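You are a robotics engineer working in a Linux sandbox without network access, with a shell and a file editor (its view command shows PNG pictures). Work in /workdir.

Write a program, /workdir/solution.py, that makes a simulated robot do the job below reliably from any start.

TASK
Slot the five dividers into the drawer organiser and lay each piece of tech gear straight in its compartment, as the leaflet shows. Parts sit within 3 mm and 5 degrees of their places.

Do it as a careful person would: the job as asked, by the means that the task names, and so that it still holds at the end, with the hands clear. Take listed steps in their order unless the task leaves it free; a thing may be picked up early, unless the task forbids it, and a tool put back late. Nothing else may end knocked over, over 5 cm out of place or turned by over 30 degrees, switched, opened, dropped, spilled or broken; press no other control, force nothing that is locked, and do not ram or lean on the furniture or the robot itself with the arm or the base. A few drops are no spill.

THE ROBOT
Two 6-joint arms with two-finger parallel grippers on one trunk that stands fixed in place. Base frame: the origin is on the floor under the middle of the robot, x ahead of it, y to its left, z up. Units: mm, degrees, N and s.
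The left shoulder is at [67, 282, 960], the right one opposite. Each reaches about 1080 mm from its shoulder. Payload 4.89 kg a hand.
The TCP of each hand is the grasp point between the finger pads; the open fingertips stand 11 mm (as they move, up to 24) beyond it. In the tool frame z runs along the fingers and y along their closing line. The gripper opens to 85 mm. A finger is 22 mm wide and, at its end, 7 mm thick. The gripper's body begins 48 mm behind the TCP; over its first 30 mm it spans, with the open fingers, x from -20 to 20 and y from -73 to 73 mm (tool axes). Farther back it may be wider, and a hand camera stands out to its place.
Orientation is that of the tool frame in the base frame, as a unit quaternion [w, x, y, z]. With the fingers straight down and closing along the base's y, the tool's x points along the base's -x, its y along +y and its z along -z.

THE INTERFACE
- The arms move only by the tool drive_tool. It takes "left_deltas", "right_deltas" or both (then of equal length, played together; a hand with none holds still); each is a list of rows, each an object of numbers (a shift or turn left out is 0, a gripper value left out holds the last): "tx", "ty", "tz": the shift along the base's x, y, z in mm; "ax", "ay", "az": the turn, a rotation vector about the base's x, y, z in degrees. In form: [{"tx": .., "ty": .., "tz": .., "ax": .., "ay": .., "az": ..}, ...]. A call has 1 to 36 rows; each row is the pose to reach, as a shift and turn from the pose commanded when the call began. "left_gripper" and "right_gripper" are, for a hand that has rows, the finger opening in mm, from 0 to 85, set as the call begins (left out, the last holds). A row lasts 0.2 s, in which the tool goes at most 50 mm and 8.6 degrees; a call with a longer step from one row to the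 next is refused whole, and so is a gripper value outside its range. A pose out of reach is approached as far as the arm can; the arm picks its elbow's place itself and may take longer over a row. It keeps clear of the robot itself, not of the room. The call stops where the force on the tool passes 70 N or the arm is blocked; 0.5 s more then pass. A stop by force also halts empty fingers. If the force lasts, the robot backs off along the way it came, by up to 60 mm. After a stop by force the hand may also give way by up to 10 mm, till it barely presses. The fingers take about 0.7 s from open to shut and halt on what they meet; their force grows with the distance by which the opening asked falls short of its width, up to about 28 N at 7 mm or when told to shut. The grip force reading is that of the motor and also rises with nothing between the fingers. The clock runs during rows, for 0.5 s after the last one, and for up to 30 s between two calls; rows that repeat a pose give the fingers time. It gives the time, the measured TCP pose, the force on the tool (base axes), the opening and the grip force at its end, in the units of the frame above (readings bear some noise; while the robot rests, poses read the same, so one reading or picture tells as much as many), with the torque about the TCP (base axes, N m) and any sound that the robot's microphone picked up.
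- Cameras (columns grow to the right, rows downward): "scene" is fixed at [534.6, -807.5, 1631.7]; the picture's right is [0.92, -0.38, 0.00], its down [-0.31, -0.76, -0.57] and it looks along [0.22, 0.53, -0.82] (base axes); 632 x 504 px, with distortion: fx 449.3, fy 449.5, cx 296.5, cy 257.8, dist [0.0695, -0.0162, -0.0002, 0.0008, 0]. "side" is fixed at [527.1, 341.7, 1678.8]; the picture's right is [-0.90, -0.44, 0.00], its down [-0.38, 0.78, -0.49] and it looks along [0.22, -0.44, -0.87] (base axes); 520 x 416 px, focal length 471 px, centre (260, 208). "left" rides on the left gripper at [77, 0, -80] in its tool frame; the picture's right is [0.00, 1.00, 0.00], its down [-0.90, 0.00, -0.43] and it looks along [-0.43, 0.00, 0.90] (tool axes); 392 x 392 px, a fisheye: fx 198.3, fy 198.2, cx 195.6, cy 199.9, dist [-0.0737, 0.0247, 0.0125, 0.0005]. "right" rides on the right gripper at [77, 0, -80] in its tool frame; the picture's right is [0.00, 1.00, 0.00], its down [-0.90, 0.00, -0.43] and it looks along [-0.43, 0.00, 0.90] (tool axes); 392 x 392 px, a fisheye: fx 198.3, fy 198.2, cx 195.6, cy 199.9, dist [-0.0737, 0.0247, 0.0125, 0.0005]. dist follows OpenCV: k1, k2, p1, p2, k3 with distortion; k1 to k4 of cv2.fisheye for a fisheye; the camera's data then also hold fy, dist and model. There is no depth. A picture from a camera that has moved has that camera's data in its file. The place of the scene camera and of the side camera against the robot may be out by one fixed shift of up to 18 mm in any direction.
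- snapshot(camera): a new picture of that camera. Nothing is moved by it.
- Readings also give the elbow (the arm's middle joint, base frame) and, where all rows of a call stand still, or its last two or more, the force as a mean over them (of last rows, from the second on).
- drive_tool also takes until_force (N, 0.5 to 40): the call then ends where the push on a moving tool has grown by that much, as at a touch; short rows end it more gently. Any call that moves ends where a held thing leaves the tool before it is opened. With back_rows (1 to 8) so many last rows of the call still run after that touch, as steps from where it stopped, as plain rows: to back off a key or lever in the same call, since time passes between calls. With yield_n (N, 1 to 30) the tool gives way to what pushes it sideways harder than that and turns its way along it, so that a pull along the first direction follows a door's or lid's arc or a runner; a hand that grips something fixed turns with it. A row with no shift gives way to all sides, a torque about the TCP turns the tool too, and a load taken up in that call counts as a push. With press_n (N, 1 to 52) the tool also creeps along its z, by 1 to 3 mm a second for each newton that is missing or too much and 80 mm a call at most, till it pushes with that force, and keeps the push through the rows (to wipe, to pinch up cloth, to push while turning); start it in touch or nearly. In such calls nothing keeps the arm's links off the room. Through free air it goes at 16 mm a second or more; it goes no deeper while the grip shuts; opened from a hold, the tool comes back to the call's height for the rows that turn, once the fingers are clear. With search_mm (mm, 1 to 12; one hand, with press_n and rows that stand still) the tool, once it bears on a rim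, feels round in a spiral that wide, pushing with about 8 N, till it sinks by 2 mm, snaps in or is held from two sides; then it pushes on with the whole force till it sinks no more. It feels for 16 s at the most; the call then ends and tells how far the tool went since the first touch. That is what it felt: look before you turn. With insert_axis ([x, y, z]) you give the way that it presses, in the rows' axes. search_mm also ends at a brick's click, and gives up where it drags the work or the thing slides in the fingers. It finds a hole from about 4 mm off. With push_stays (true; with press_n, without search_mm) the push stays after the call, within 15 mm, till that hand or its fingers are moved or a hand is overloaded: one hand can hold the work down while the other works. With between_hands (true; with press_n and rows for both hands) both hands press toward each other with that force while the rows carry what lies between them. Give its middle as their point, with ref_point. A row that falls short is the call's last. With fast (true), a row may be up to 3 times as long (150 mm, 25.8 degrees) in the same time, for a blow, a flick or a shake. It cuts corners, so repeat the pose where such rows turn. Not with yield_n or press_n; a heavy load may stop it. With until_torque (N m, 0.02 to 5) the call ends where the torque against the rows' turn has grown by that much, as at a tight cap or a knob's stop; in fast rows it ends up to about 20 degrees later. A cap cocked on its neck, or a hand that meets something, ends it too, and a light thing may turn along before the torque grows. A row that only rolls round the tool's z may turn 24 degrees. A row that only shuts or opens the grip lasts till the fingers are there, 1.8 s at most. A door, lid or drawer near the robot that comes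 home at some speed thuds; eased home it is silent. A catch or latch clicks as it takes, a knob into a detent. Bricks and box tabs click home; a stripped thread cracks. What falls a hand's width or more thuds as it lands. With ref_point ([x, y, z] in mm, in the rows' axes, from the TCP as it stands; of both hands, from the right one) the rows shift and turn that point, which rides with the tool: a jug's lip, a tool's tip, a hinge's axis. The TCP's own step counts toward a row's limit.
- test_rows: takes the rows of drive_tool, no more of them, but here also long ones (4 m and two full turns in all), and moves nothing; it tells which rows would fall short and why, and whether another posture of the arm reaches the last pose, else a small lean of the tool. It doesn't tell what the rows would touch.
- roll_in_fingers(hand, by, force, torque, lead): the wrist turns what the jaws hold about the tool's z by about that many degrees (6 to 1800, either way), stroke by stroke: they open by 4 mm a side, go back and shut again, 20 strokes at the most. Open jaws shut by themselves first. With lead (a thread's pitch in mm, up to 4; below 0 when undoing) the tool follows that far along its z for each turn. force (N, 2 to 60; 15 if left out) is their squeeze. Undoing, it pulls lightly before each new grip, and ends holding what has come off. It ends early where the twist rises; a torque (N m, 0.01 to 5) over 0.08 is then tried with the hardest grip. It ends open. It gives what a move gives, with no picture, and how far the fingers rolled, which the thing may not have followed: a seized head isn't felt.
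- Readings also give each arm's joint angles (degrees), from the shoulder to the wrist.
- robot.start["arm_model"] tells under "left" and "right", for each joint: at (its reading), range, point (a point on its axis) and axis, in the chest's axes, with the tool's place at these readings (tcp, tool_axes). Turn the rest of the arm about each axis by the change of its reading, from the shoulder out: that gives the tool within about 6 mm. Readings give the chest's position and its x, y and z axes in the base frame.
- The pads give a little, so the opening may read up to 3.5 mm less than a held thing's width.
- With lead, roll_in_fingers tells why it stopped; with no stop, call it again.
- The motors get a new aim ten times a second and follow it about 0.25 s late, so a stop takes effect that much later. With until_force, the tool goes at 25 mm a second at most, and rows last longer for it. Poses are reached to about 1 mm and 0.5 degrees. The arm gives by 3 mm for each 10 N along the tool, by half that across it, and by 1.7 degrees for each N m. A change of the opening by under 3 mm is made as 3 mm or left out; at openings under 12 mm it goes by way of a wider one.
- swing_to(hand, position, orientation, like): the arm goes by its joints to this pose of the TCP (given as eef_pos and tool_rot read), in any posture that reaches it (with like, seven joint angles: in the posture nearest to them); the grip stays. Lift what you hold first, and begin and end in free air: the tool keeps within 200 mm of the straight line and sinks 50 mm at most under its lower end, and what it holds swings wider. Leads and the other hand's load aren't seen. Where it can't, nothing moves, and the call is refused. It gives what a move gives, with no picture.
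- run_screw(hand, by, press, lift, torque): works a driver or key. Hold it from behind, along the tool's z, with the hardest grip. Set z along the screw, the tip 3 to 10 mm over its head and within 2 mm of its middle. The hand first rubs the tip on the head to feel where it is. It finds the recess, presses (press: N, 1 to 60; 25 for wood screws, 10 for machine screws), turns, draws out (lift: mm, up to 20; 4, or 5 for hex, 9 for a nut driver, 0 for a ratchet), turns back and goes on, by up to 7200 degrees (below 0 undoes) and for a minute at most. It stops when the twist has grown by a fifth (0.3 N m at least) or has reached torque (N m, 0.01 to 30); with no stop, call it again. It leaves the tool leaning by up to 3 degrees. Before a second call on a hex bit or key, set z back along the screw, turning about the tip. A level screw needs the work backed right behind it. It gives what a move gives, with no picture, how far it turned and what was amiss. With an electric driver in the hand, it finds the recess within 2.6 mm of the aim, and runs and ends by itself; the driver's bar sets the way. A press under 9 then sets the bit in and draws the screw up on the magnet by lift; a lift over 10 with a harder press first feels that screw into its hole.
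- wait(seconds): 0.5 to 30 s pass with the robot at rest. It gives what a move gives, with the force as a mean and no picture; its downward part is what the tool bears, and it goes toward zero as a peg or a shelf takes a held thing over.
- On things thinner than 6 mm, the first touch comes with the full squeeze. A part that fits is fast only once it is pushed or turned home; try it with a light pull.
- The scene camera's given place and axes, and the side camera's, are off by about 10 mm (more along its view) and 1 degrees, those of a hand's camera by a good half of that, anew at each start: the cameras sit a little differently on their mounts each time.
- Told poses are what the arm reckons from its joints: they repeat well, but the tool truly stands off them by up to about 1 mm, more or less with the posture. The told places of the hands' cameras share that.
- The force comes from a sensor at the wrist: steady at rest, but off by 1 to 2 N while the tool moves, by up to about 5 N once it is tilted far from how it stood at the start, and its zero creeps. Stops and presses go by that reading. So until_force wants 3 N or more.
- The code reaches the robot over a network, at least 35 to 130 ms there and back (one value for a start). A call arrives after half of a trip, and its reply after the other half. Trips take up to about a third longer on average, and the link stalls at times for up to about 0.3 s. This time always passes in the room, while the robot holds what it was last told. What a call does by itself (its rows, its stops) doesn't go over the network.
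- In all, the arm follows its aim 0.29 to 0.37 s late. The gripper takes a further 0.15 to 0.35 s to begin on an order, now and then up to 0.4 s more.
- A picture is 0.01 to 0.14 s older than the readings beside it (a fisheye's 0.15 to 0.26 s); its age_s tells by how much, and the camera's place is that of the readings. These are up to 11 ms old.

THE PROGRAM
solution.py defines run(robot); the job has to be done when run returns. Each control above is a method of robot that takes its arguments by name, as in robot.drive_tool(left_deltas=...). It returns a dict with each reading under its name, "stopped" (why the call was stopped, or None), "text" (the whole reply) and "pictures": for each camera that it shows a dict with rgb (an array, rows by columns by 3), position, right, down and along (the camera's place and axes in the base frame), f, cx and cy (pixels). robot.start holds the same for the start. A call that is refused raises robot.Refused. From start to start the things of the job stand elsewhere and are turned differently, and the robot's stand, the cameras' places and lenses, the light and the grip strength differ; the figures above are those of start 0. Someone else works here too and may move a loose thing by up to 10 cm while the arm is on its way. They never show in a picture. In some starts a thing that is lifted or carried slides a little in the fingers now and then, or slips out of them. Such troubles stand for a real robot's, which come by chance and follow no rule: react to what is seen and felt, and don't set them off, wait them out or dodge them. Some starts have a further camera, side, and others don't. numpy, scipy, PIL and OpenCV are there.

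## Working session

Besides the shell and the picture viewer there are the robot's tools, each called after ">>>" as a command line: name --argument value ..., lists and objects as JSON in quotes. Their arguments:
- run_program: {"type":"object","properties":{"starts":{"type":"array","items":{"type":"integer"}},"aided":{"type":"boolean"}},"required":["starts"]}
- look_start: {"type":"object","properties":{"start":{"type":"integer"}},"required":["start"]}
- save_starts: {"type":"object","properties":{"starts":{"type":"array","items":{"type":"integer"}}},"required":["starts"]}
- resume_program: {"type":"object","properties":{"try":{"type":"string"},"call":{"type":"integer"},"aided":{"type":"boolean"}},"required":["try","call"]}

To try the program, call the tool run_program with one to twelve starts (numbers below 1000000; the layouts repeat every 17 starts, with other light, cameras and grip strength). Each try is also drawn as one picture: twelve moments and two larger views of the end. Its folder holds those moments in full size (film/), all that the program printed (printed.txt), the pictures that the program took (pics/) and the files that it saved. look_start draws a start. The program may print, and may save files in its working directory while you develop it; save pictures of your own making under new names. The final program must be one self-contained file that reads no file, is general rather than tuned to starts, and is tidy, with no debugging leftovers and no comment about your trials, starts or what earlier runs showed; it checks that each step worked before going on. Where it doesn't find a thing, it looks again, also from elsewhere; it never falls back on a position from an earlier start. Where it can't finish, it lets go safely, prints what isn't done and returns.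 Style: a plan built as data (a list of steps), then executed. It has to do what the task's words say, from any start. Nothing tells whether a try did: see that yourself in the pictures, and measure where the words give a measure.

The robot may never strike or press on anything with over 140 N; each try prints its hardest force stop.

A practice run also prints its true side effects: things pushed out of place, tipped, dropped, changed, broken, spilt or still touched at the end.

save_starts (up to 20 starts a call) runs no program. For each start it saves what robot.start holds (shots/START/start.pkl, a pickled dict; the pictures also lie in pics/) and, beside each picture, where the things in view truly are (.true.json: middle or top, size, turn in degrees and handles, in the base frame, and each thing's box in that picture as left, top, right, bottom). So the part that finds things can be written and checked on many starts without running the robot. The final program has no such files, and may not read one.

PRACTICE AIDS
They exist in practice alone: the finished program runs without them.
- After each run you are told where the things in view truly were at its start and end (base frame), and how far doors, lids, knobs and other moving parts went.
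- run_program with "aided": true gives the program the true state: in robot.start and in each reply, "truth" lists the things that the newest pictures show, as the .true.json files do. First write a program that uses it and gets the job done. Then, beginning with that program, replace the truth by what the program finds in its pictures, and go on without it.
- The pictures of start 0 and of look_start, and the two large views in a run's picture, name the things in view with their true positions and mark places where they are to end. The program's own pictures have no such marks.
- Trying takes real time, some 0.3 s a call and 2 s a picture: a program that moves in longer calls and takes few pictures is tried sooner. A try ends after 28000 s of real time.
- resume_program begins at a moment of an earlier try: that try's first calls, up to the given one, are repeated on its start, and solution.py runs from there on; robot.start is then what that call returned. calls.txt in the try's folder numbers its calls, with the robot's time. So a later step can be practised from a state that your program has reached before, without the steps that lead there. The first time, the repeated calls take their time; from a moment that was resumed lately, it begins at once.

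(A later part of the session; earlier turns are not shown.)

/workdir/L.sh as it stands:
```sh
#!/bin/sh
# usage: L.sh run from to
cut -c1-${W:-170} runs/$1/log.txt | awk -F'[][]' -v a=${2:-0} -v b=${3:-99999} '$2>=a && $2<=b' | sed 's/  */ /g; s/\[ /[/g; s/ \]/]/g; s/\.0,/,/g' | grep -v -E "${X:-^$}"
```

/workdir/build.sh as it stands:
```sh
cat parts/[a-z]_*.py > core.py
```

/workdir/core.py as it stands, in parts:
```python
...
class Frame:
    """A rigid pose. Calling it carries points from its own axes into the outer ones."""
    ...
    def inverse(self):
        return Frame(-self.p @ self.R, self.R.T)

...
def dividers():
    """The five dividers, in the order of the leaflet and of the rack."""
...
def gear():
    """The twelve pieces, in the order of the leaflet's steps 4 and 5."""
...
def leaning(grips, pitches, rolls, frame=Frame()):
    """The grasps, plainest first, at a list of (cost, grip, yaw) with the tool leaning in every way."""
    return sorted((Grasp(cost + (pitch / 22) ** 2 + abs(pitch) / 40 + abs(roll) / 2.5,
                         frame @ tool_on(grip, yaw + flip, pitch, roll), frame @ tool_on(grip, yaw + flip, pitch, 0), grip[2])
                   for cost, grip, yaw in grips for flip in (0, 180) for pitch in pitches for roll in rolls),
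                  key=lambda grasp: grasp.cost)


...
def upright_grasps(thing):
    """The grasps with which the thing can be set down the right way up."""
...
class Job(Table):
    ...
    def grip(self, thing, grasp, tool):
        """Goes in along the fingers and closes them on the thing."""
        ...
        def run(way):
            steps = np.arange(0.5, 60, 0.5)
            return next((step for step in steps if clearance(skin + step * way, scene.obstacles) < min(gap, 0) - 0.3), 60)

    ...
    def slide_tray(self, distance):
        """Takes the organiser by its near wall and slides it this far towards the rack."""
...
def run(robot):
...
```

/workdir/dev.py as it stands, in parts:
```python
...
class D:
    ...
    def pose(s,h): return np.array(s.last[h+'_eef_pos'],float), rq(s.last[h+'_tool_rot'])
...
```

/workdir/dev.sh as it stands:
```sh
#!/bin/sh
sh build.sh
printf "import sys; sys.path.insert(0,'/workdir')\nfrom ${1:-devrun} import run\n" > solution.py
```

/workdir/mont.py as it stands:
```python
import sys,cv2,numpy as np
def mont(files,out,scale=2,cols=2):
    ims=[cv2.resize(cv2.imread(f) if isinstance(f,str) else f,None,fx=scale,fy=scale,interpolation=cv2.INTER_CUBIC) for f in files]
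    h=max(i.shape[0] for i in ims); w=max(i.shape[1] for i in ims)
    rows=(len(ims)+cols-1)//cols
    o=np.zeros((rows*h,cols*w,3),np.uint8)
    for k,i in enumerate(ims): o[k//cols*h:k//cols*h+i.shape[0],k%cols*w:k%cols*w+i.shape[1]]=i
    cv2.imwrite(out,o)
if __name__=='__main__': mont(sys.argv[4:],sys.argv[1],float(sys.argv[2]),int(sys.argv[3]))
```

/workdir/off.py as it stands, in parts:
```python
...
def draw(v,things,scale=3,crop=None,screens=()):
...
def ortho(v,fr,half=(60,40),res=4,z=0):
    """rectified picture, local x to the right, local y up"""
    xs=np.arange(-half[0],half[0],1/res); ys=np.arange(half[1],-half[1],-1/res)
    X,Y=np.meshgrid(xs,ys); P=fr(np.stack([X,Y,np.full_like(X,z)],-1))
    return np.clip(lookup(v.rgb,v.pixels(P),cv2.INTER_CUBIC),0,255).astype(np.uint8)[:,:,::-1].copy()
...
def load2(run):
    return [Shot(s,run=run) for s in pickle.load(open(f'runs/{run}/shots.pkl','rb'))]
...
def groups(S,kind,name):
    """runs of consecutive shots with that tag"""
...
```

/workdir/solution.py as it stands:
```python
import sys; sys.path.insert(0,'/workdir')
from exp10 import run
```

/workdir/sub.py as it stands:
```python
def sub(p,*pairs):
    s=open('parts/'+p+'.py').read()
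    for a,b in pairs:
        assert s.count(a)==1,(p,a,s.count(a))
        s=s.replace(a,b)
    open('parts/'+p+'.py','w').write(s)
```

>>> run_program --starts '[9,6,11]' --aided true

```text
start 9: the program ran to its end; ended at 1204 s after 411 calls; force stops 0; side effects: none; picture: runs/041_start9/film.png
truly, at the start (base frame, mm): drawer organiser middle [736.0, -110.0, 757.0], turned -90.0 degrees; long divider middle [883.0, -113.0, 758.0], turned -88.0 degrees; long divider middle [907.0, -112.0, 758.0], turned -88.0 degrees; short divider middle [931.0, -112.0, 758.0], turned -88.0 degrees; short divider middle [955.0, -111.0, 758.0], turned -88.0 degrees; short divider middle [979.0, -110.0, 758.0], turned -88.0 degrees; pink travel mouse middle [625.0, -412.0, 755.0], turned 96.0 degrees; green clip microphone carton middle [695.0, 145.0, 757.0], turned 22.0 degrees; purple power bank middle [872.0, 145.0, 752.0], turned 88.0 degrees; mini shotgun microphone middle [970.0, -404.0, 757.0], turned -10.0 degrees; white watch strap carton middle [725.0, 282.0, 752.0], turned -17.0 degrees; folded red tripod middle [926.0, -542.0, 753.0], turned 170.0 degrees; blue phone clamp middle [797.0, 132.0, 756.0], turned -9.0 degrees; orange battery case middle [719.0, -378.0, 750.0], turned -33.0 degrees; grey action camera middle [840.0, -358.0, 761.0], turned -23.0 degrees; yellow card safe middle [952.0, 221.0, 750.0], turned -37.0 degrees
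truly, at the end (base frame, mm): drawer organiser middle [730.0, -109.0, 757.0], turned -90.0 degrees; long divider middle [698.0, -109.0, 758.0], turned -90.0 degrees; long divider middle [762.0, -109.0, 758.0], turned -90.0 degrees; short divider middle [730.0, -44.0, 758.0], turned -180.0 degrees; short divider middle [730.0, -109.0, 758.0], turned -180.0 degrees; short divider middle [730.0, -173.0, 758.0], turned 0.0 degrees; pink travel mouse middle [625.0, -412.0, 755.0], turned 96.0 degrees; green clip microphone carton middle [695.0, 145.0, 757.0], turned 22.0 degrees; purple power bank middle [872.0, 145.0, 752.0], turned 88.0 degrees; mini shotgun microphone middle [970.0, -404.0, 757.0], turned -10.0 degrees; white watch strap carton middle [725.0, 282.0, 752.0], turned -17.0 degrees; folded red tripod middle [926.0, -542.0, 753.0], turned 170.0 degrees; blue phone clamp middle [797.0, 132.0, 756.0], turned -9.0 degrees; orange battery case middle [719.0, -378.0, 750.0], turned -33.0 degrees; grey action camera middle [840.0, -358.0, 761.0], turned -23.0 degrees; yellow card safe middle [952.0, 221.0, 750.0], turned -37.0 degrees
long divider 1: it slipped out of the fingers
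long divider 2: it slipped out of the fingers
short divider 2: it slipped out of the fingers
short divider 3: it slipped out of the fingers
Not in place: green carton, white carton, mouse, battery case, charger, phone clamp, card safe, earbud case, action camera, power bank, tripod, microphone

start 6: the program ran to its end; ended at 762 s after 260 calls; force stops 0; side effects: none; picture: runs/041_start6/film.png
truly, at the start (base frame, mm): drawer organiser middle [721.0, -220.0, 757.0], turned -90.0 degrees; long divider middle [881.0, -204.0, 758.0], turned -88.0 degrees; long divider middle [905.0, -203.0, 758.0], turned -88.0 degrees; short divider middle [929.0, -202.0, 758.0], turned -88.0 degrees; short divider middle [953.0, -201.0, 758.0], turned -88.0 degrees; short divider middle [977.0, -200.0, 758.0], turned -88.0 degrees; pink travel mouse middle [680.0, -497.0, 755.0], turned 8.0 degrees; green clip microphone carton middle [656.0, 41.0, 757.0], turned -17.0 degrees; purple power bank middle [947.0, 173.0, 752.0], turned -39.0 degrees; mini shotgun microphone middle [828.0, -496.0, 757.0], turned -104.0 degrees; white watch strap carton middle [801.0, 224.0, 752.0], turned 152.0 degrees; folded red tripod middle [923.0, -575.0, 753.0], turned -129.0 degrees; blue phone clamp middle [764.0, 50.0, 756.0], turned 51.0 degrees; orange battery case middle [780.0, -610.0, 750.0], turned 115.0 degrees; grey action camera middle [1041.0, -475.0, 761.0], turned -51.0 degrees; yellow card safe middle [982.0, 53.0, 750.0], turned 117.0 degrees
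truly, at the end (base frame, mm): drawer organiser middle [676.0, -219.0, 757.0], turned -90.0 degrees; long divider middle [644.0, -219.0, 758.0], turned -90.0 degrees; long divider middle [709.0, -219.0, 758.0], turned -90.0 degrees; short divider middle [865.0, -202.0, 742.0], turned -86.0 degrees; short divider middle [959.0, -199.0, 758.0], turned -86.0 degrees; short divider middle [983.0, -198.0, 758.0], turned -86.0 degrees; pink travel mouse middle [680.0, -497.0, 755.0], turned 8.0 degrees; green clip microphone carton middle [656.0, 41.0, 757.0], turned -17.0 degrees; purple power bank middle [947.0, 173.0, 752.0], turned -39.0 degrees; mini shotgun microphone middle [828.0, -496.0, 757.0], turned -104.0 degrees; white watch strap carton middle [801.0, 224.0, 752.0], turned 152.0 degrees; folded red tripod middle [923.0, -575.0, 753.0], turned -129.0 degrees; blue phone clamp middle [764.0, 50.0, 756.0], turned 51.0 degrees; orange battery case middle [780.0, -610.0, 750.0], turned 115.0 degrees; grey action camera middle [1041.0, -475.0, 761.0], turned -51.0 degrees; yellow card safe middle [982.0, 53.0, 750.0], turned 117.0 degrees
short divider 1: it slipped out of the fingers
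short divider 1: the fingers didn't close on it
short divider 1: the fingers didn't close on it
Couldn't slot in short divider 1: no way to take it was found
Not in place: short divider 1, short divider 2, short divider 3, green carton, white carton, mouse, battery case, charger, phone clamp, card safe, earbud case, action camera, power bank, tripod, microphone

start 11: the program ran to its end; ended at 1208 s after 401 calls; force stops 0; side effects: none; picture: runs/041_start11/film.png
truly, at the start (base frame, mm): drawer organiser middle [721.0, -77.0, 757.0], turned -91.0 degrees; long divider middle [870.0, -146.0, 758.0], turned -92.0 degrees; long divider middle [894.0, -146.0, 758.0], turned -92.0 degrees; short divider middle [918.0, -147.0, 758.0], turned -92.0 degrees; short divider middle [942.0, -148.0, 758.0], turned -92.0 degrees; short divider middle [966.0, -149.0, 758.0], turned -92.0 degrees; pink travel mouse middle [931.0, -533.0, 755.0], turned -73.0 degrees; green clip microphone carton middle [659.0, 187.0, 757.0], turned 9.0 degrees; purple power bank middle [917.0, 112.0, 752.0], turned -35.0 degrees; mini shotgun microphone middle [908.0, -407.0, 757.0], turned 132.0 degrees; white watch strap carton middle [765.0, 299.0, 752.0], turned -49.0 degrees; folded red tripod middle [719.0, -448.0, 753.0], turned 136.0 degrees; blue phone clamp middle [1030.0, 243.0, 756.0], turned -92.0 degrees; orange battery case middle [706.0, -563.0, 750.0], turned -17.0 degrees; grey action camera middle [989.0, -398.0, 761.0], turned 93.0 degrees; yellow card safe middle [935.0, 216.0, 750.0], turned 67.0 degrees
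truly, at the end (base frame, mm): drawer organiser middle [678.0, -76.0, 757.0], turned -91.0 degrees; long divider middle [646.0, -76.0, 758.0], turned -91.0 degrees; long divider middle [710.0, -76.0, 758.0], turned 89.0 degrees; short divider middle [678.0, -11.0, 758.0], turned 179.0 degrees; short divider middle [678.0, -76.0, 758.0], turned 179.0 degrees; short divider middle [858.0, -148.0, 742.0], turned -91.0 degrees; pink travel mouse middle [931.0, -533.0, 755.0], turned -73.0 degrees; green clip microphone carton middle [659.0, 187.0, 757.0], turned 9.0 degrees; purple power bank middle [917.0, 112.0, 752.0], turned -35.0 degrees; mini shotgun microphone middle [908.0, -407.0, 757.0], turned 132.0 degrees; white watch strap carton middle [765.0, 299.0, 752.0], turned -49.0 degrees; folded red tripod middle [719.0, -448.0, 753.0], turned 136.0 degrees; blue phone clamp middle [1030.0, 243.0, 756.0], turned -92.0 degrees; orange battery case middle [706.0, -563.0, 750.0], turned -17.0 degrees; grey action camera middle [989.0, -398.0, 761.0], turned 93.0 degrees; yellow card safe middle [935.0, 216.0, 750.0], turned 67.0 degrees
long divider 1: it slipped out of the fingers
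long divider 2: it slipped out of the fingers
short divider 1: it slipped out of the fingers
short divider 2: it slipped out of the fingers
short divider 3: it slipped out of the fingers
short divider 3: the fingers didn't close on it
short divider 3: the fingers didn't close on it
Couldn't slot in short divider 3: no way to take it was found
Not in place: short divider 3, green carton, white carton, mouse, battery case, charger, phone clamp, card safe, earbud case, action camera, power bank, tripod, microphone
```

```bash
cd /workdir; for s in 9 6 11; do echo == $s; W=210 X="hover|sight|tray |narrow|release|over|shifts|down|rack|check [27].*[0-9]$|STOP|SETBACK it sl|cost [0-2]\.. to .* \[0. 0. 1.\]x|TRAY .-?0\.|closed False.* 4\.[0-9] 4 " ./L.sh 041_start$s 82; done
```

```text
== 9
[90] long divider 1 [('right', 11, [92, 0, -0, 0.0], [0, 0, 32.3])] cost 0.7 to [-32. 0. 4.] [0. 0. 1.]
[96] CHAOS drop at 1 of 7
[109] hunt [805. -111. 739.] -> [99.3 -3.7 33.1] [-0.08 0.01 1.] 92 merit 1.15 truth [-1.2 -0.3 0.4] 0 tilt 5 vs 5
[109] long divider 1 [('left', 7, [-88, -15, 0, 0.0], [2.3, -0, 33.8])] cost 3.4 to [-32. 0. 4.] [0. 0. 1.]
[145] long divider 2 [('right', 11, [92, 0, -0, 0.0], [0, 0, 32.3])] cost 0.7 to [32. 0. 4.] [0. 0. 1.]
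[151] CHAOS gap drop -43
[165] hunt [853. -111. 739.] -> [130.3 -3.7 18.] [0. -0. 1.] 91 merit 0.84 truth [-1.1 -1.4 -3.4] -0
[176] hunt [905. -198. 739.] -> [131. -3.5 14.] [0. -0. 1.] -89 merit 1.04 truth [1.3 0.7 0.6] -0
[180] slide -45 4.0
[190] TRAY [-45.5 0.6 0.] 0.19 1.0
[201] hunt [866. -112. 739.] -> [176.5 -4.7 14.] [0. -0. 1.] 91 merit 1.23 truth [-1.3 -0.7 0.6] -0
[201] long divider 2 [('right', 18, [91, 0, -0, 0.0], [0, 0, 32.3])] cost 0.4 to [32. 0. 4.] [0. 0. 1.]
[233] short divider 1 [('right', 11, [92, 10, 0, -0.0], [2.3, -0, 33.8])] cost 1.1 to [-0. 64. 4.] [0. 0. 1.]
[268] short divider 2 [('right', 12, [92, 10, -4, 0.0], [2.3, -0.9, 34.2])] cost 3.1 to [0. 0. 4.] [0. 0. 1.]
[274] CHAOS gap drop -116
[288] hunt [824. -114. 739.] -> [149.3 -5.3 14.] [-0. 0. 1.] 91 merit 1.25 truth [-1.3 -0.9 0.6] -0
[288] short divider 2 [('right', 18, [91, -0, 0, 0.0], [0, 0, 32.3])] cost 0.2 to [0. 0. 4.] [0. 0. 1.]
[323] short divider 3 [('right', 18.9, [-87, 20, -3, 0.0], [76.5, -0.9, 35.0])] cost 4.6 to [0. -64. 4.] [0. 0. 1.]
[329] CHAOS gap drop -155
[342] hunt [810. -186. 739.] -> [136.3 -4.7 13.5] [0. 0.17 0.99] -88 merit 1.15 truth [0.6 -1.4 1.4] -0
[342] rake right [25.5 0.9 0.] [816.5 -111.7 790.2]
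[358] hunt [829. -111. 739.] -> [148.7 -4.1 2.] [-0. -1. 0.] -88 merit 1.37 truth [1.2 -0.6 0.] -0 tilt 90 vs 90
[358] short divider 3 [('right', 31, [92, 0, 0, -0.0], [72, -22.3, 14.0]), ('left', 24, [0, 0, -0, 0.0], [0, 0, 32.3])] cost 4.2 to [0. -64. 4.] [0. 0. 1.]
[361] closed False [0.2 -0.1 0.3] 28.1 28.0 35.4
[399] slide 40.29093648317462 4.0
[409] TRAY [38.6 -0.4 0.] -0.1 1.0
[411] end, cpu 192 pictures 133 t 1203.7
== 6
[90] long divider 1 [('right', 11, [93, 0, -0, 0.0], [0, 0, 32.3])] cost 0.7 to [-32. 0. 4.] [0. 0. 1.]
[94] closed False [0. 0.2 0.3] 3.8 4 20.7
[134] long divider 2 [('right', 11, [93, 0, -0, 0.0], [0, 0, 32.3])] cost 0.7 to [32. 0. 4.] [0. 0. 1.]
[138] closed False [0.6 -0.2 -0.2] 3.8 4 19.9
[167] short divider 1 [('right', 11, [93, 0, -0, 0.0], [0, 0, 32.3])] cost 0.6 to [0. 64. 4.] [0. 0. 1.]
[171] closed False [0.4 -0. 0.1] 3.8 4 21.2
[173] CHAOS gap drop -61
[187] hunt [859. -201. 739.] -> [133.9 17.6 12.8] [0.04 -0.88 0.47] 90 merit 0.89 truth [-0.7 -1.1 -0.3] 0 tilt 65 vs 62
[198] hunt [891. -130. 739.] -> [133.8 17.6 12.9] [0.04 -0.89 0.46] 90 merit 0.89 truth [-0.7 -1. -0.4] 0 tilt 65 vs 63
[202] slide -45 3.8
[212] TRAY [-45.1 0.6 0.] 0.36 1.0
[223] hunt [854. -202. 739.] -> [177.8 16.2 2.] [-0. -1. -0.] 90 merit 1.19 truth [-0.1 -0.6 -1.1] -0 tilt 90 vs 90
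[223] short divider 1 [('right', 44.9, [90, 0, -12, 0.0], [0, -25.7, 16.6]), ('left', 24, [0, 0, -0, 0.0], [54, 0, 32.3])] cost 7.2 to [0. 64. 4.] [0. 0. 1.]
[226] closed False [0.3 -0. -0.2] 18.5 28.0 0.1
[228] SETBACK the fingers didn't close on it
[240] hunt [853. -202. 739.] -> [184.4 16.2 2.3] [-0.01 -1. -0.04] 93 merit 1.14 truth [-0.2 -0.2 -1.5] 0 tilt 90 vs 92
[240] short divider 1 [('right', 44.9, [-87, 0, -14, 0.0], [-72, -25.7, 16.6]), ('left', 24, [0, 0, -0, 0.0], [0, 0, 32.3])] cost 7.0 to [0. 64. 4.] [0. 0. 1.]
[244] closed False [0.2 0.1 0.2] 18.5 28.0 0.0
[246] SETBACK the fingers didn't close on it
[257] hunt [860. -202. 739.] -> [188.9 16.2 2.5] [-0.01 -1. -0.07] 94 merit 0.96 truth [-0.2 -0. -0.9] 0 tilt 90 vs 94
[257] GAVE UP slot in short divider 1 no way to take it was found
[260] end, cpu 137 pictures 93 t 761.9
== 11
[90] long divider 1 [('right', 11, [88, 0, -0, 0.0], [0, 0, 32.3])] cost 0.7 to [-32. 0. 4.] [0. 0. 1.]
[96] CHAOS gap drop -4
[110] hunt [858. -144. 740.] -> [150.6 -66.3 17.7] [0. -0. 1.] 88 merit 0.94 truth [-0.8 0.1 0.8] -0
[110] long divider 1 [('right', 11, [88, 0, -0, 0.0], [0, 0, 32.3])] cost 0.6 to [-32. 0. 4.] [0. 0. 1.]
[142] long divider 2 [('right', 11, [88, 0, -0, 0.0], [0, 0, 32.3])] cost 0.7 to [32. 0. 4.] [0. 0. 1.]
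[148] CHAOS drop at 2 of 6
[161] hunt [800. -100. 740.] -> [104.6 -37.7 34.7] [-0.1 -0. 1.] 89 merit 1.1 truth [-0.7 -0.4 0.8] -0 tilt 5 vs 5
[161] long divider 2 [('right', 18, [-91, 5, -0, 0.0], [-74.3, 0, 33.8])] cost 3.2 to [32. 0. 4.] [0. 0. 1.]
[196] short divider 1 [('right', 11, [88, 0, -0, 0.0], [0, 0, 32.3])] cost 0.6 to [0. 64. 4.] [0. 0. 1.]
[202] CHAOS gap drop -63
[216] hunt [846. -145. 740.] -> [139.1 -68. 13.4] [-0. -0. 1.] 89 merit 0.89 truth [-0.5 -0.4 1.1] 0
[227] hunt [889. -169. 740.] -> [137.4 -67.9 18.] [0. -0. 1.] 89 merit 0.92 truth [-0.5 -2.1 -3.5] 0
[231] slide -45 4.1
[241] TRAY [-43.4 0.2 0.] 0.37 1.0
[252] hunt [857. -146. 740.] -> [182.1 -69.4 13.8] [-0. -0.01 1.] 89 merit 0.91 truth [-0.4 -0.4 0.7] 0
[252] short divider 1 [('right', 18, [89, -0, -0, 0.0], [0, 0, 32.3])] cost 0.3 to [0. 64. 4.] [0. 0. 1.]
[273] TRAY [1. 0.3 0.] -0.16 1.0
[286] short divider 2 [('right', 11, [88, 10, -0, 0.0], [2.3, -0, 33.8])] cost 1.1 to [0. 0. 4.] [0. 0. 1.]
[292] CHAOS gap drop -133
[306] hunt [800. -148. 740.] -> [135.3 -70.4 14.] [-0. -0. 1.] 89 merit 1.21 truth [0.3 0.5 0.5] -1
[306] short divider 2 [('right', 6, [89, -10, 0, 0.0], [74.3, 0, 33.8])] cost 11.2 to [0. 0. 4.] [0. 0. 1.]
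[342] short divider 3 [('right', 19, [89, 10, -4, 0.0], [2.3, -0.9, 34.2])] cost 2.2 to [-0. -64. 4.] [0. 0. 1.]
[348] CHAOS gap drop -138
[362] hunt [814. -150. 740.] -> [169.9 -69.9 2.] [0. -1. 0.] -91 merit 1.19 truth [0.5 -0.5 0.1] 0 tilt 90 vs 90
[362] short divider 3 [('left', 44.9, [-91, -0, -12, 0.0], [-72, -25.7, 11.4]), ('right', 24, [-1, 0, -0, 0.0], [0, 0, 32.3])] cost 8.8 to [-0. -64. 4.] [0. 0. 1.]
[367] closed False [0.1 0.1 0.4] 18.3 28.0 0.3
[369] SETBACK the fingers didn't close on it
[381] hunt [847. -148. 740.] -> [175.1 -69.7 2.] [-0. 1. 0.02] 87 merit 0.94 truth [-0.6 0.6 -0.2] -0 tilt 90 vs 89
[381] short divider 3 [('right', 37.8, [86, -16, -12, 0.0], [-68.8, 27.7, 11.5]), ('left', 24, [-1, 0, -0, 0.0], [0, 0, 32.3])] cost 9.4 to [-0. -64. 4.] [0. 0. 1.]
[384] closed False [0.3 -0.1 0.3] 17.7 28.0 0.0
[386] SETBACK the fingers didn't close on it
[398] hunt [852. -147. 740.] -> [181. -70.2 1.5] [-0.01 -1. -0.04] 90 merit 0.97 truth [-0.1 -1. -0.] -1 tilt 90 vs 92
[398] GAVE UP slot in short divider 3 no way to take it was found
[401] end, cpu 217 pictures 132 t 1207.8
```

```bash
cd /workdir && python - <<'E'
from sub import sub
sub('f_grasps',("""def leaning(grips, pitches, rolls, frame=Frame()):
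    \"\"\"The grasps, plainest first, at a list of (cost, grip, yaw) with the tool leaning in every way.\"\"\"
""","""def leaning(grips, top, pitches, rolls, frame=Frame()):
    \"\"\"The grasps, plainest first, at a list of (cost, grip, yaw), in every lean that has both fingertips below the top.\"\"\"
"""),
("""for pitch in pitches for roll in rolls),""","""for pitch in pitches for roll in rolls
                   if grip[3] + (grip[2] + 5) * np.sin(np.radians(abs(roll))) < top - 2),"""),
("return leaning(grips, (-45,","return leaning(grips, top - 2, (-45,"),
("way[1][2] < 70], range(","way[1][2] < 70], size[2], range("))
sub('h_job',("""        strokes = [(shift, shift) for shift in shifts""","""        if thing.crest:
            outward = (thing.pose(thing.middle) - self.rack.p) / 4
            shifts += [way * run(way) for way in sorted((along, -along), key=lambda way: -run(way) - way @ outward)]
        strokes = [(shift, shift) for shift in shifts"""))
E
sh dev.sh exp10; python - <<'E'
from core import *
for t in dividers()[:1]+gear(): print(t.name,len(upright_grasps(t)),end='; ')
E
echo '{"gear":0,"dividers":0.6,"from":0.0,"to":0.4,"each":1,"gap":0.8}' > chaos.json
```

```text
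long divider 1 1458; green carton 612; white carton 648; mouse 612; battery case 882; charger 810; phone clamp 1134; card safe 882; earbud case 1134; action camera 1134; power bank 468; tripod 648; microphone 648; 
```

>>> run_program --starts '[6,13,14]' --aided true

```text
start 6: the program ran to its end; ended at 1039 s after 371 calls; force stops 0; side effects: none; picture: runs/042_start6/film.png
truly, at the start (base frame, mm): drawer organiser middle [721.0, -220.0, 757.0], turned -90.0 degrees; long divider middle [881.0, -204.0, 758.0], turned -88.0 degrees; long divider middle [905.0, -203.0, 758.0], turned -88.0 degrees; short divider middle [929.0, -202.0, 758.0], turned -88.0 degrees; short divider middle [953.0, -201.0, 758.0], turned -88.0 degrees; short divider middle [977.0, -200.0, 758.0], turned -88.0 degrees; pink travel mouse middle [680.0, -497.0, 755.0], turned 8.0 degrees; green clip microphone carton middle [656.0, 41.0, 757.0], turned -17.0 degrees; purple power bank middle [947.0, 173.0, 752.0], turned -39.0 degrees; mini shotgun microphone middle [828.0, -496.0, 757.0], turned -104.0 degrees; white watch strap carton middle [801.0, 224.0, 752.0], turned 152.0 degrees; folded red tripod middle [923.0, -575.0, 753.0], turned -129.0 degrees; blue phone clamp middle [764.0, 50.0, 756.0], turned 51.0 degrees; orange battery case middle [780.0, -610.0, 750.0], turned 115.0 degrees; grey action camera middle [1041.0, -475.0, 761.0], turned -51.0 degrees; yellow card safe middle [982.0, 53.0, 750.0], turned 117.0 degrees
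truly, at the end (base frame, mm): drawer organiser middle [720.0, -220.0, 757.0], turned -90.0 degrees; long divider middle [687.0, -220.0, 758.0], turned -90.0 degrees; long divider middle [751.0, -220.0, 758.0], turned -90.0 degrees; short divider middle [719.0, -156.0, 758.0], turned 180.0 degrees; short divider middle [719.0, -220.0, 758.0], turned 0.0 degrees; short divider middle [719.0, -285.0, 758.0], turned 180.0 degrees; pink travel mouse middle [680.0, -497.0, 755.0], turned 8.0 degrees; green clip microphone carton middle [656.0, 41.0, 757.0], turned -17.0 degrees; purple power bank middle [947.0, 173.0, 752.0], turned -39.0 degrees; mini shotgun microphone middle [828.0, -496.0, 757.0], turned -104.0 degrees; white watch strap carton middle [801.0, 224.0, 752.0], turned 152.0 degrees; folded red tripod middle [923.0, -575.0, 753.0], turned -129.0 degrees; blue phone clamp middle [764.0, 50.0, 756.0], turned 51.0 degrees; orange battery case middle [780.0, -610.0, 750.0], turned 115.0 degrees; grey action camera middle [1041.0, -475.0, 761.0], turned -51.0 degrees; yellow card safe middle [982.0, 53.0, 750.0], turned 117.0 degrees
short divider 1: it slipped out of the fingers
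short divider 3: it slipped out of the fingers
Not in place: green carton, white carton, mouse, battery case, charger, phone clamp, card safe, earbud case, action camera, power bank, tripod, microphone

start 13: the program ran to its end; ended at 616 s after 223 calls; force stops 0; side effects: none; picture: runs/042_start13/film.png
truly, at the start (base frame, mm): drawer organiser middle [714.0, -134.0, 757.0], turned -91.0 degrees; long divider middle [860.0, -82.0, 758.0], turned -90.0 degrees; long divider middle [884.0, -82.0, 758.0], turned -90.0 degrees; short divider middle [908.0, -82.0, 758.0], turned -90.0 degrees; short divider middle [932.0, -82.0, 758.0], turned -90.0 degrees; short divider middle [956.0, -82.0, 758.0], turned -90.0 degrees; pink travel mouse middle [742.0, -557.0, 755.0], turned -73.0 degrees; green clip microphone carton middle [645.0, 152.0, 757.0], turned 55.0 degrees; purple power bank middle [915.0, 145.0, 752.0], turned 175.0 degrees; mini shotgun microphone middle [886.0, -372.0, 757.0], turned -2.0 degrees; white watch strap carton middle [770.0, 308.0, 752.0], turned 127.0 degrees; folded red tripod middle [667.0, -429.0, 753.0], turned 179.0 degrees; blue phone clamp middle [801.0, 132.0, 756.0], turned 4.0 degrees; orange battery case middle [950.0, -481.0, 750.0], turned -50.0 degrees; grey action camera middle [830.0, -446.0, 761.0], turned 171.0 degrees; yellow card safe middle [904.0, 317.0, 750.0], turned 99.0 degrees
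truly, at the end (base frame, mm): drawer organiser middle [671.0, -134.0, 757.0], turned -91.0 degrees; long divider middle [639.0, -133.0, 758.0], turned -91.0 degrees; long divider middle [703.0, -135.0, 758.0], turned -91.0 degrees; short divider middle [798.0, -83.0, 754.0], turned -91.0 degrees; short divider middle [934.0, -82.0, 758.0], turned -90.0 degrees; short divider middle [958.0, -82.0, 758.0], turned -90.0 degrees; pink travel mouse middle [742.0, -557.0, 755.0], turned -73.0 degrees; green clip microphone carton middle [645.0, 152.0, 757.0], turned 55.0 degrees; purple power bank middle [915.0, 145.0, 752.0], turned 175.0 degrees; mini shotgun microphone middle [886.0, -372.0, 757.0], turned -2.0 degrees; white watch strap carton middle [770.0, 308.0, 752.0], turned 127.0 degrees; folded red tripod middle [667.0, -429.0, 753.0], turned 179.0 degrees; blue phone clamp middle [801.0, 132.0, 756.0], turned 4.0 degrees; orange battery case middle [950.0, -481.0, 750.0], turned -50.0 degrees; grey action camera middle [830.0, -446.0, 761.0], turned 171.0 degrees; yellow card safe middle [904.0, 317.0, 750.0], turned 99.0 degrees
long divider 2: it slipped out of the fingers
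short divider 1: it slipped out of the fingers
Couldn't slot in short divider 1: no way to take it was found
Not in place: short divider 1, short divider 2, short divider 3, green carton, white carton, mouse, battery case, charger, phone clamp, card safe, earbud case, action camera, power bank, tripod, microphone

start 14: the program ran to its end; ended at 814 s after 293 calls; force stops 0; side effects: none; picture: runs/042_start14/film.png
truly, at the start (base frame, mm): drawer organiser middle [718.0, -217.0, 757.0], turned -91.0 degrees; long divider middle [887.0, -242.0, 758.0], turned -90.0 degrees; long divider middle [911.0, -242.0, 758.0], turned -90.0 degrees; short divider middle [935.0, -242.0, 758.0], turned -90.0 degrees; short divider middle [959.0, -242.0, 758.0], turned -90.0 degrees; short divider middle [983.0, -243.0, 758.0], turned -90.0 degrees; pink travel mouse middle [796.0, -652.0, 755.0], turned -23.0 degrees; green clip microphone carton middle [656.0, 138.0, 757.0], turned -17.0 degrees; purple power bank middle [872.0, 44.0, 752.0], turned 64.0 degrees; mini shotgun microphone middle [1037.0, -507.0, 757.0], turned 104.0 degrees; white watch strap carton middle [792.0, 71.0, 752.0], turned -84.0 degrees; folded red tripod middle [894.0, -482.0, 753.0], turned 118.0 degrees; blue phone clamp middle [879.0, 160.0, 756.0], turned 28.0 degrees; orange battery case middle [751.0, -443.0, 750.0], turned -1.0 degrees; grey action camera middle [706.0, -514.0, 761.0], turned -146.0 degrees; yellow card safe middle [963.0, 187.0, 750.0], turned 115.0 degrees
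truly, at the end (base frame, mm): drawer organiser middle [714.0, -220.0, 757.0], turned -91.0 degrees; long divider middle [682.0, -219.0, 758.0], turned -91.0 degrees; long divider middle [746.0, -220.0, 758.0], turned -91.0 degrees; short divider middle [714.0, -155.0, 758.0], turned 179.0 degrees; short divider middle [714.0, -219.0, 758.0], turned 179.0 degrees; short divider middle [714.0, -284.0, 758.0], turned 179.0 degrees; pink travel mouse middle [796.0, -652.0, 755.0], turned -23.0 degrees; green clip microphone carton middle [656.0, 138.0, 757.0], turned -17.0 degrees; purple power bank middle [872.0, 44.0, 752.0], turned 64.0 degrees; mini shotgun microphone middle [1037.0, -507.0, 757.0], turned 104.0 degrees; white watch strap carton middle [792.0, 71.0, 752.0], turned -84.0 degrees; folded red tripod middle [894.0, -482.0, 753.0], turned 118.0 degrees; blue phone clamp middle [879.0, 160.0, 756.0], turned 28.0 degrees; orange battery case middle [751.0, -443.0, 750.0], turned -1.0 degrees; grey action camera middle [706.0, -514.0, 761.0], turned -146.0 degrees; yellow card safe middle [963.0, 187.0, 750.0], turned 115.0 degrees
short divider 1: it slipped out of the fingers
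Not in place: green carton, white carton, mouse, battery case, charger, phone clamp, card safe, earbud case, action camera, power bank, tripod, microphone
```

```bash
cd /workdir; for s in 6 13 14; do echo == $s; W=210 X="hover|sight|tray |narrow|release|over|shifts|down|rack|check [27].*[0-9]$|STOP|SETBACK it sl|cost [0-2]\.. to|TRAY .-?0\.|closed False.* [34]\.[0-9] 4 " ./L.sh 042_start$s 82; done
```

```text
== 6
[121] TRAY [-1.1 -0.5 0.] 0.07 1.0
[173] CHAOS gap drop -61
[187] hunt [858. -201. 740.] -> [133.8 18.9 13.] [0.04 -0.86 0.51] 90 merit 0.93 truth [-0.8 -0.9 -0.4] 0 tilt 61 vs 59
[191] slide -45 3.8
[201] TRAY [-45.2 1.3 0.] 0.38 1.0
[212] hunt [853. -202. 740.] -> [176.5 16.8 2.] [-0. -1. -0.] 90 merit 1.29 truth [-0.3 -0.5 -1.4] -0 tilt 90 vs 90
[212] rake right [-22. -0.1 0.] [861.3 -201.7 768.4]
[228] hunt [865. -202. 740.] -> [154.6 16.9 2.] [-0. -1. -0.] 90 merit 1.33 truth [-0.3 -0.5 -1.3] -0 tilt 90 vs 90
[231] closed False [-0.2 0.1 -0.2] 28.0 28.0 21.2
[313] CHAOS gap drop -145
[327] hunt [814. -203. 740.] -> [157.9 16.8 14.] [-0. 0. 1.] -85 merit 1.28 truth [0.4 1.1 0.5] 0
[359] slide 45 3.8
[369] TRAY [43.6 -0.8 0.] -0.23 1.0
[371] end, cpu 121 pictures 122 t 1038.5
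== 13
[129] CHAOS gap drop -46
[143] hunt [832. -82. 740.] -> [132.1 56.4 13.6] [0. -0.14 -0.99] -91 merit 0.95 truth [-0.1 3.6 -0.6] -0
[147] slide -45 4.0
[157] TRAY [-43.3 -0.1 0.] 0.08 1.0
[168] hunt [848. -81. 740.] -> [173.4 55.2 14.] [-0. -0. 1.] 89 merit 1.19 truth [1.1 1.5 -0.3] -0
[206] CHAOS gap drop -110
[220] hunt [788. -83. 740.] -> [122.2 52.4 13.4] [-0.01 0.06 1.] 89 merit 1.11 truth [1.3 -3.7 0.6] 0
[220] GAVE UP slot in short divider 1 no way to take it was found
[223] end, cpu 100 pictures 79 t 615.5
== 14
[162] CHAOS drop at 2 of 20
[175] hunt [890. -225. 739.] -> [170.8 -4.3 13.2] [0. 1. -0.01] -102 merit 1.24 truth [-0.6 0.6 -1.5] -0 tilt 90 vs 90
[178] closed False [0.2 0.6 -0.2] 28.1 28.0 23.5
[213] TRAY [-2.2 0.6 0.] 0.37 1.0
[251] TRAY [-1.8 -0.2 0.] -0.01 1.0
[293] end, cpu 69 pictures 94 t 814.4
```

```bash
cd /workdir && python - <<'E'
from sub import sub
sub('h_job',("""    drawn = 0       # how far the organiser has been drawn away from the rack
""","""    drawn = False   # whether the organiser has been drawn away from the rack
"""),
("self.drawn -= distance","self.drawn = distance < 0"),
("self.slide_tray(min(self.drawn, self.tray.inverse()(self.rack.p)[0] - 150))","self.slide_tray(min(ROOM, self.tray.inverse()(self.rack.p)[0] - 148))"),
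("self.slide_tray(-45)","self.slide_tray(-ROOM)"),
("ATTEMPTS = 12\n","ATTEMPTS = 12\nROOM = 45       # how far the organiser is drawn away from a divider that has fallen behind it\n"),
("""        *[(f"slot in {thing.name}", True, job.put_in, thing) for thing in job.dividers],
        ("put the organiser back if it had to make room", False, job.return_tray),
""","""        *[step for thing in job.dividers for step in ((f"slot in {thing.name}", True, job.put_in, thing),
                                                      ("put the organiser back if it made room", False, job.return_tray))],
"""))
E
W=170 X="hover|shifts|over" ./L.sh 040_start2 443 527;  W=170 X="hover|shifts|over" ./L.sh 040_start2 795 870
```

```text
[443] CHAOS drop at 7 of 9
[444] SETBACK it slipped out of the fingers
[457] tray [0. -0.5 0.] 0.02 0.98
[457] hunt [732. -171. 740.] -> [6.1 16.7 22.] [-0. -0. 1.] 1 merit 1.24 truth None
[457] charger [('left', 47.9, [1, -16, -0, 0.0], [0, 3.4, 47.5])] cost 9.4 to [0. 32. 4.] [0. 0. 1.]
[463] closed False [0.9 0.4 0.2] 32.5 30 38.7
[467] tray [0.5 -2.5 0.] 0.01 0.94
[476] TRAY [0.2 -2.6 0.] 0.01 0.93
[480] down [-0.3 0. 8.3] 32.5
[481] down [-0.3 0. 8.3] 32.5
[483] narrow 33.2 0.3
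[483] release 32.5 [1.1 0.6 0.6] 33.2 0.3
[489] tray [0.2 0. 0.] -0.08 0.99
[489] check 2 [0.3 3.4] 0.7 0.54 truth None
[506] tray [0.1 0.1 0.] -0.02 1.0
[506] check 7 [0.4 3.6] -89.6 0.57 truth None
[506] charger [('right', 32, [2, 0, -0, 0.0], [0, 0, 35.4])] cost 6.1 to [0. 32. 4.] [0. 0. 1.]
[510] closed False [-0.1 -0.5 0.4] 30.0 30 31.8
[514] tray [-0.3 0.1 0.] -0.08 0.98
[515] down [0.1 0.3 0.2] 30.0
[516] release 30.0 [1.9 0.9 0.9] 32.8 0.2
[522] tray [-0. 0. 0.] 0.01 1.0
[522] check 2 [-1.1 -0.6] 0.4 0.56 truth None
[527] sight [0.1 0.4 0.] -1.4 0.8 0.46 truth [0.4 0.7 -0.5] -1
[527] phone clamp [('left', 47.8, [-90, -20, -8, 0.0], [4.2, 1.6, 31.2])] cost 5.4 to [-75. 32. 4.] [0. 0. 1.]
[795] tray [0.1 -0.5 0.] 0.06 0.99
[795] check 2 [-1.1 -0.6] -89.2 0.56 truth None
[813] tray [0.2 0. 0.] 0.01 0.99
[813] check 7 [-0.9 -0.5] -89.5 0.57 truth None
[813] charger [('right', 32, [2, 0, -0, 0.0], [0, 0, 35.4])] cost 6.2 to [0. 32. 4.] [0. 0. 1.]
[816] closed False [-0.1 -0.1 0.4] 30.0 30 33.5
[820] tray [0. -0.1 0.] -0.04 0.97
[821] down [0. 0.3 0.4] 30.0
[822] release 30.0 [1.9 0.9 0.9] 32.8 0.0
[828] tray [0. -0.3 0.] 0.14 0.99
[828] check 2 [-1. -0.3] -89.9 0.57 truth None
[844] tray [-0.1 0.1 0.] -0.06 0.98
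[844] check 7 [-0.9 -0.2] -89.7 0.57 truth None
[844] charger [('left', 32, [-89, 0, -0, 0.0], [0, 0, 35.4])] cost 5.6 to [-0. 32. 4.] [0. 0. 1.]
[850] closed False [-0.1 0.2 -0.2] 30.0 30 32.7
[854] tray [0.4 0.2 0.] -0.01 1.0
[855] down [0. -0.1 -0.2] 30.0
[856] release 30.0 [1.9 0.9 1.3] 32.5 0.0
[862] tray [0.2 -0.1 0.] -0.0 1.0
[862] check 2 [0.4 -1.1] 0.7 0.5 truth None
[869] tray [-0.2 0.4 0.] -0.06 1.0
[869] check 2 [-0.7 -0.6] -0.5 0.7 truth [-0.4 -0.6 -0.5] -0
```

```bash
cd /workdir && cat > t38.py <<'E'
from off import *
S=load2('040_start2'); th=[t for t in gear() if t.name=='charger'][0]
g=groups(S,'lost',th.name)[0]; t=groups(S,'top',th.name); C=groups(S,'check',th.name)
tray=Frame(*g[0]['tray']); c=tray([6,17,25])
ims=[draw(s['view'],[],5,(c,32)) for s in g]+[ortho(x[0]['view'],Frame(*x[0]['pose']),(40,40),4,35) for x in t[:1]]+[draw(s['view'],[],4,(tray([0,32,25]),40)) for s in (C[0][0],C[0][4],C[-1][-1],C[-1][-2])]
while len(ims)%5: ims.append(0*ims[0])
cv2.imwrite('v1.png',np.vstack([np.hstack(ims[k:k+5]) for k in range(0,len(ims),5)]))
E
python t38.py; grep -E "^\[457\]" runs/040_start2/log2.txt | sort -k2 -r -n | head -12 | cut -c1-150
```

```text
[457]        1.16 share 0.83 fill 0.81 marks 0.01 unreal 0.00 [ 739. -187.  762.] [-0. -0.  1.] 1 True
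[457]        1.15 share 0.82 fill 0.81 marks 0.01 unreal 0.00 [ 739. -187.  762.] [0. 0. 1.] -179 True
[457]        1.15 share 0.82 fill 0.81 marks 0.01 unreal 0.00 [ 739. -187.  762.] [-0. -0.  1.] 1 True
[457]        1.15 share 0.81 fill 0.81 marks 0.01 unreal 0.00 [ 739. -187.  762.] [-0. -0.  1.] 1 True
[457]        1.14 share 0.80 fill 0.81 marks 0.02 unreal 0.00 [ 739. -186.  763.] [0.   0.02 1.  ] -180 False
[457]        1.14 share 0.80 fill 0.81 marks 0.02 unreal 0.00 [ 739. -186.  763.] [0.   0.02 1.  ] -180 False
[457]        1.14 share 0.80 fill 0.81 marks 0.02 unreal 0.00 [ 739. -186.  763.] [-0.   -0.02  1.  ] 0 False
[457]        1.14 share 0.80 fill 0.81 marks 0.02 unreal 0.00 [ 739. -186.  763.] [-0.   -0.02  1.  ] 0 False
[457]        1.13 share 0.84 fill 0.81 marks -0.03 unreal 0.00 [ 739. -186.  762.] [ 0.  0. -1.] -89 True
[457]        1.13 share 0.83 fill 0.81 marks -0.03 unreal 0.00 [ 739. -186.  762.] [-0. -0. -1.] 91 True
[457]        1.13 share 0.80 fill 0.81 marks 0.01 unreal 0.00 [ 739. -186.  763.] [-0.   -0.02  1.  ] 0 False
[457]        1.13 share 0.79 fill 0.81 marks 0.02 unreal 0.00 [ 739. -186.  763.] [0.   0.02 1.  ] -180 False
```

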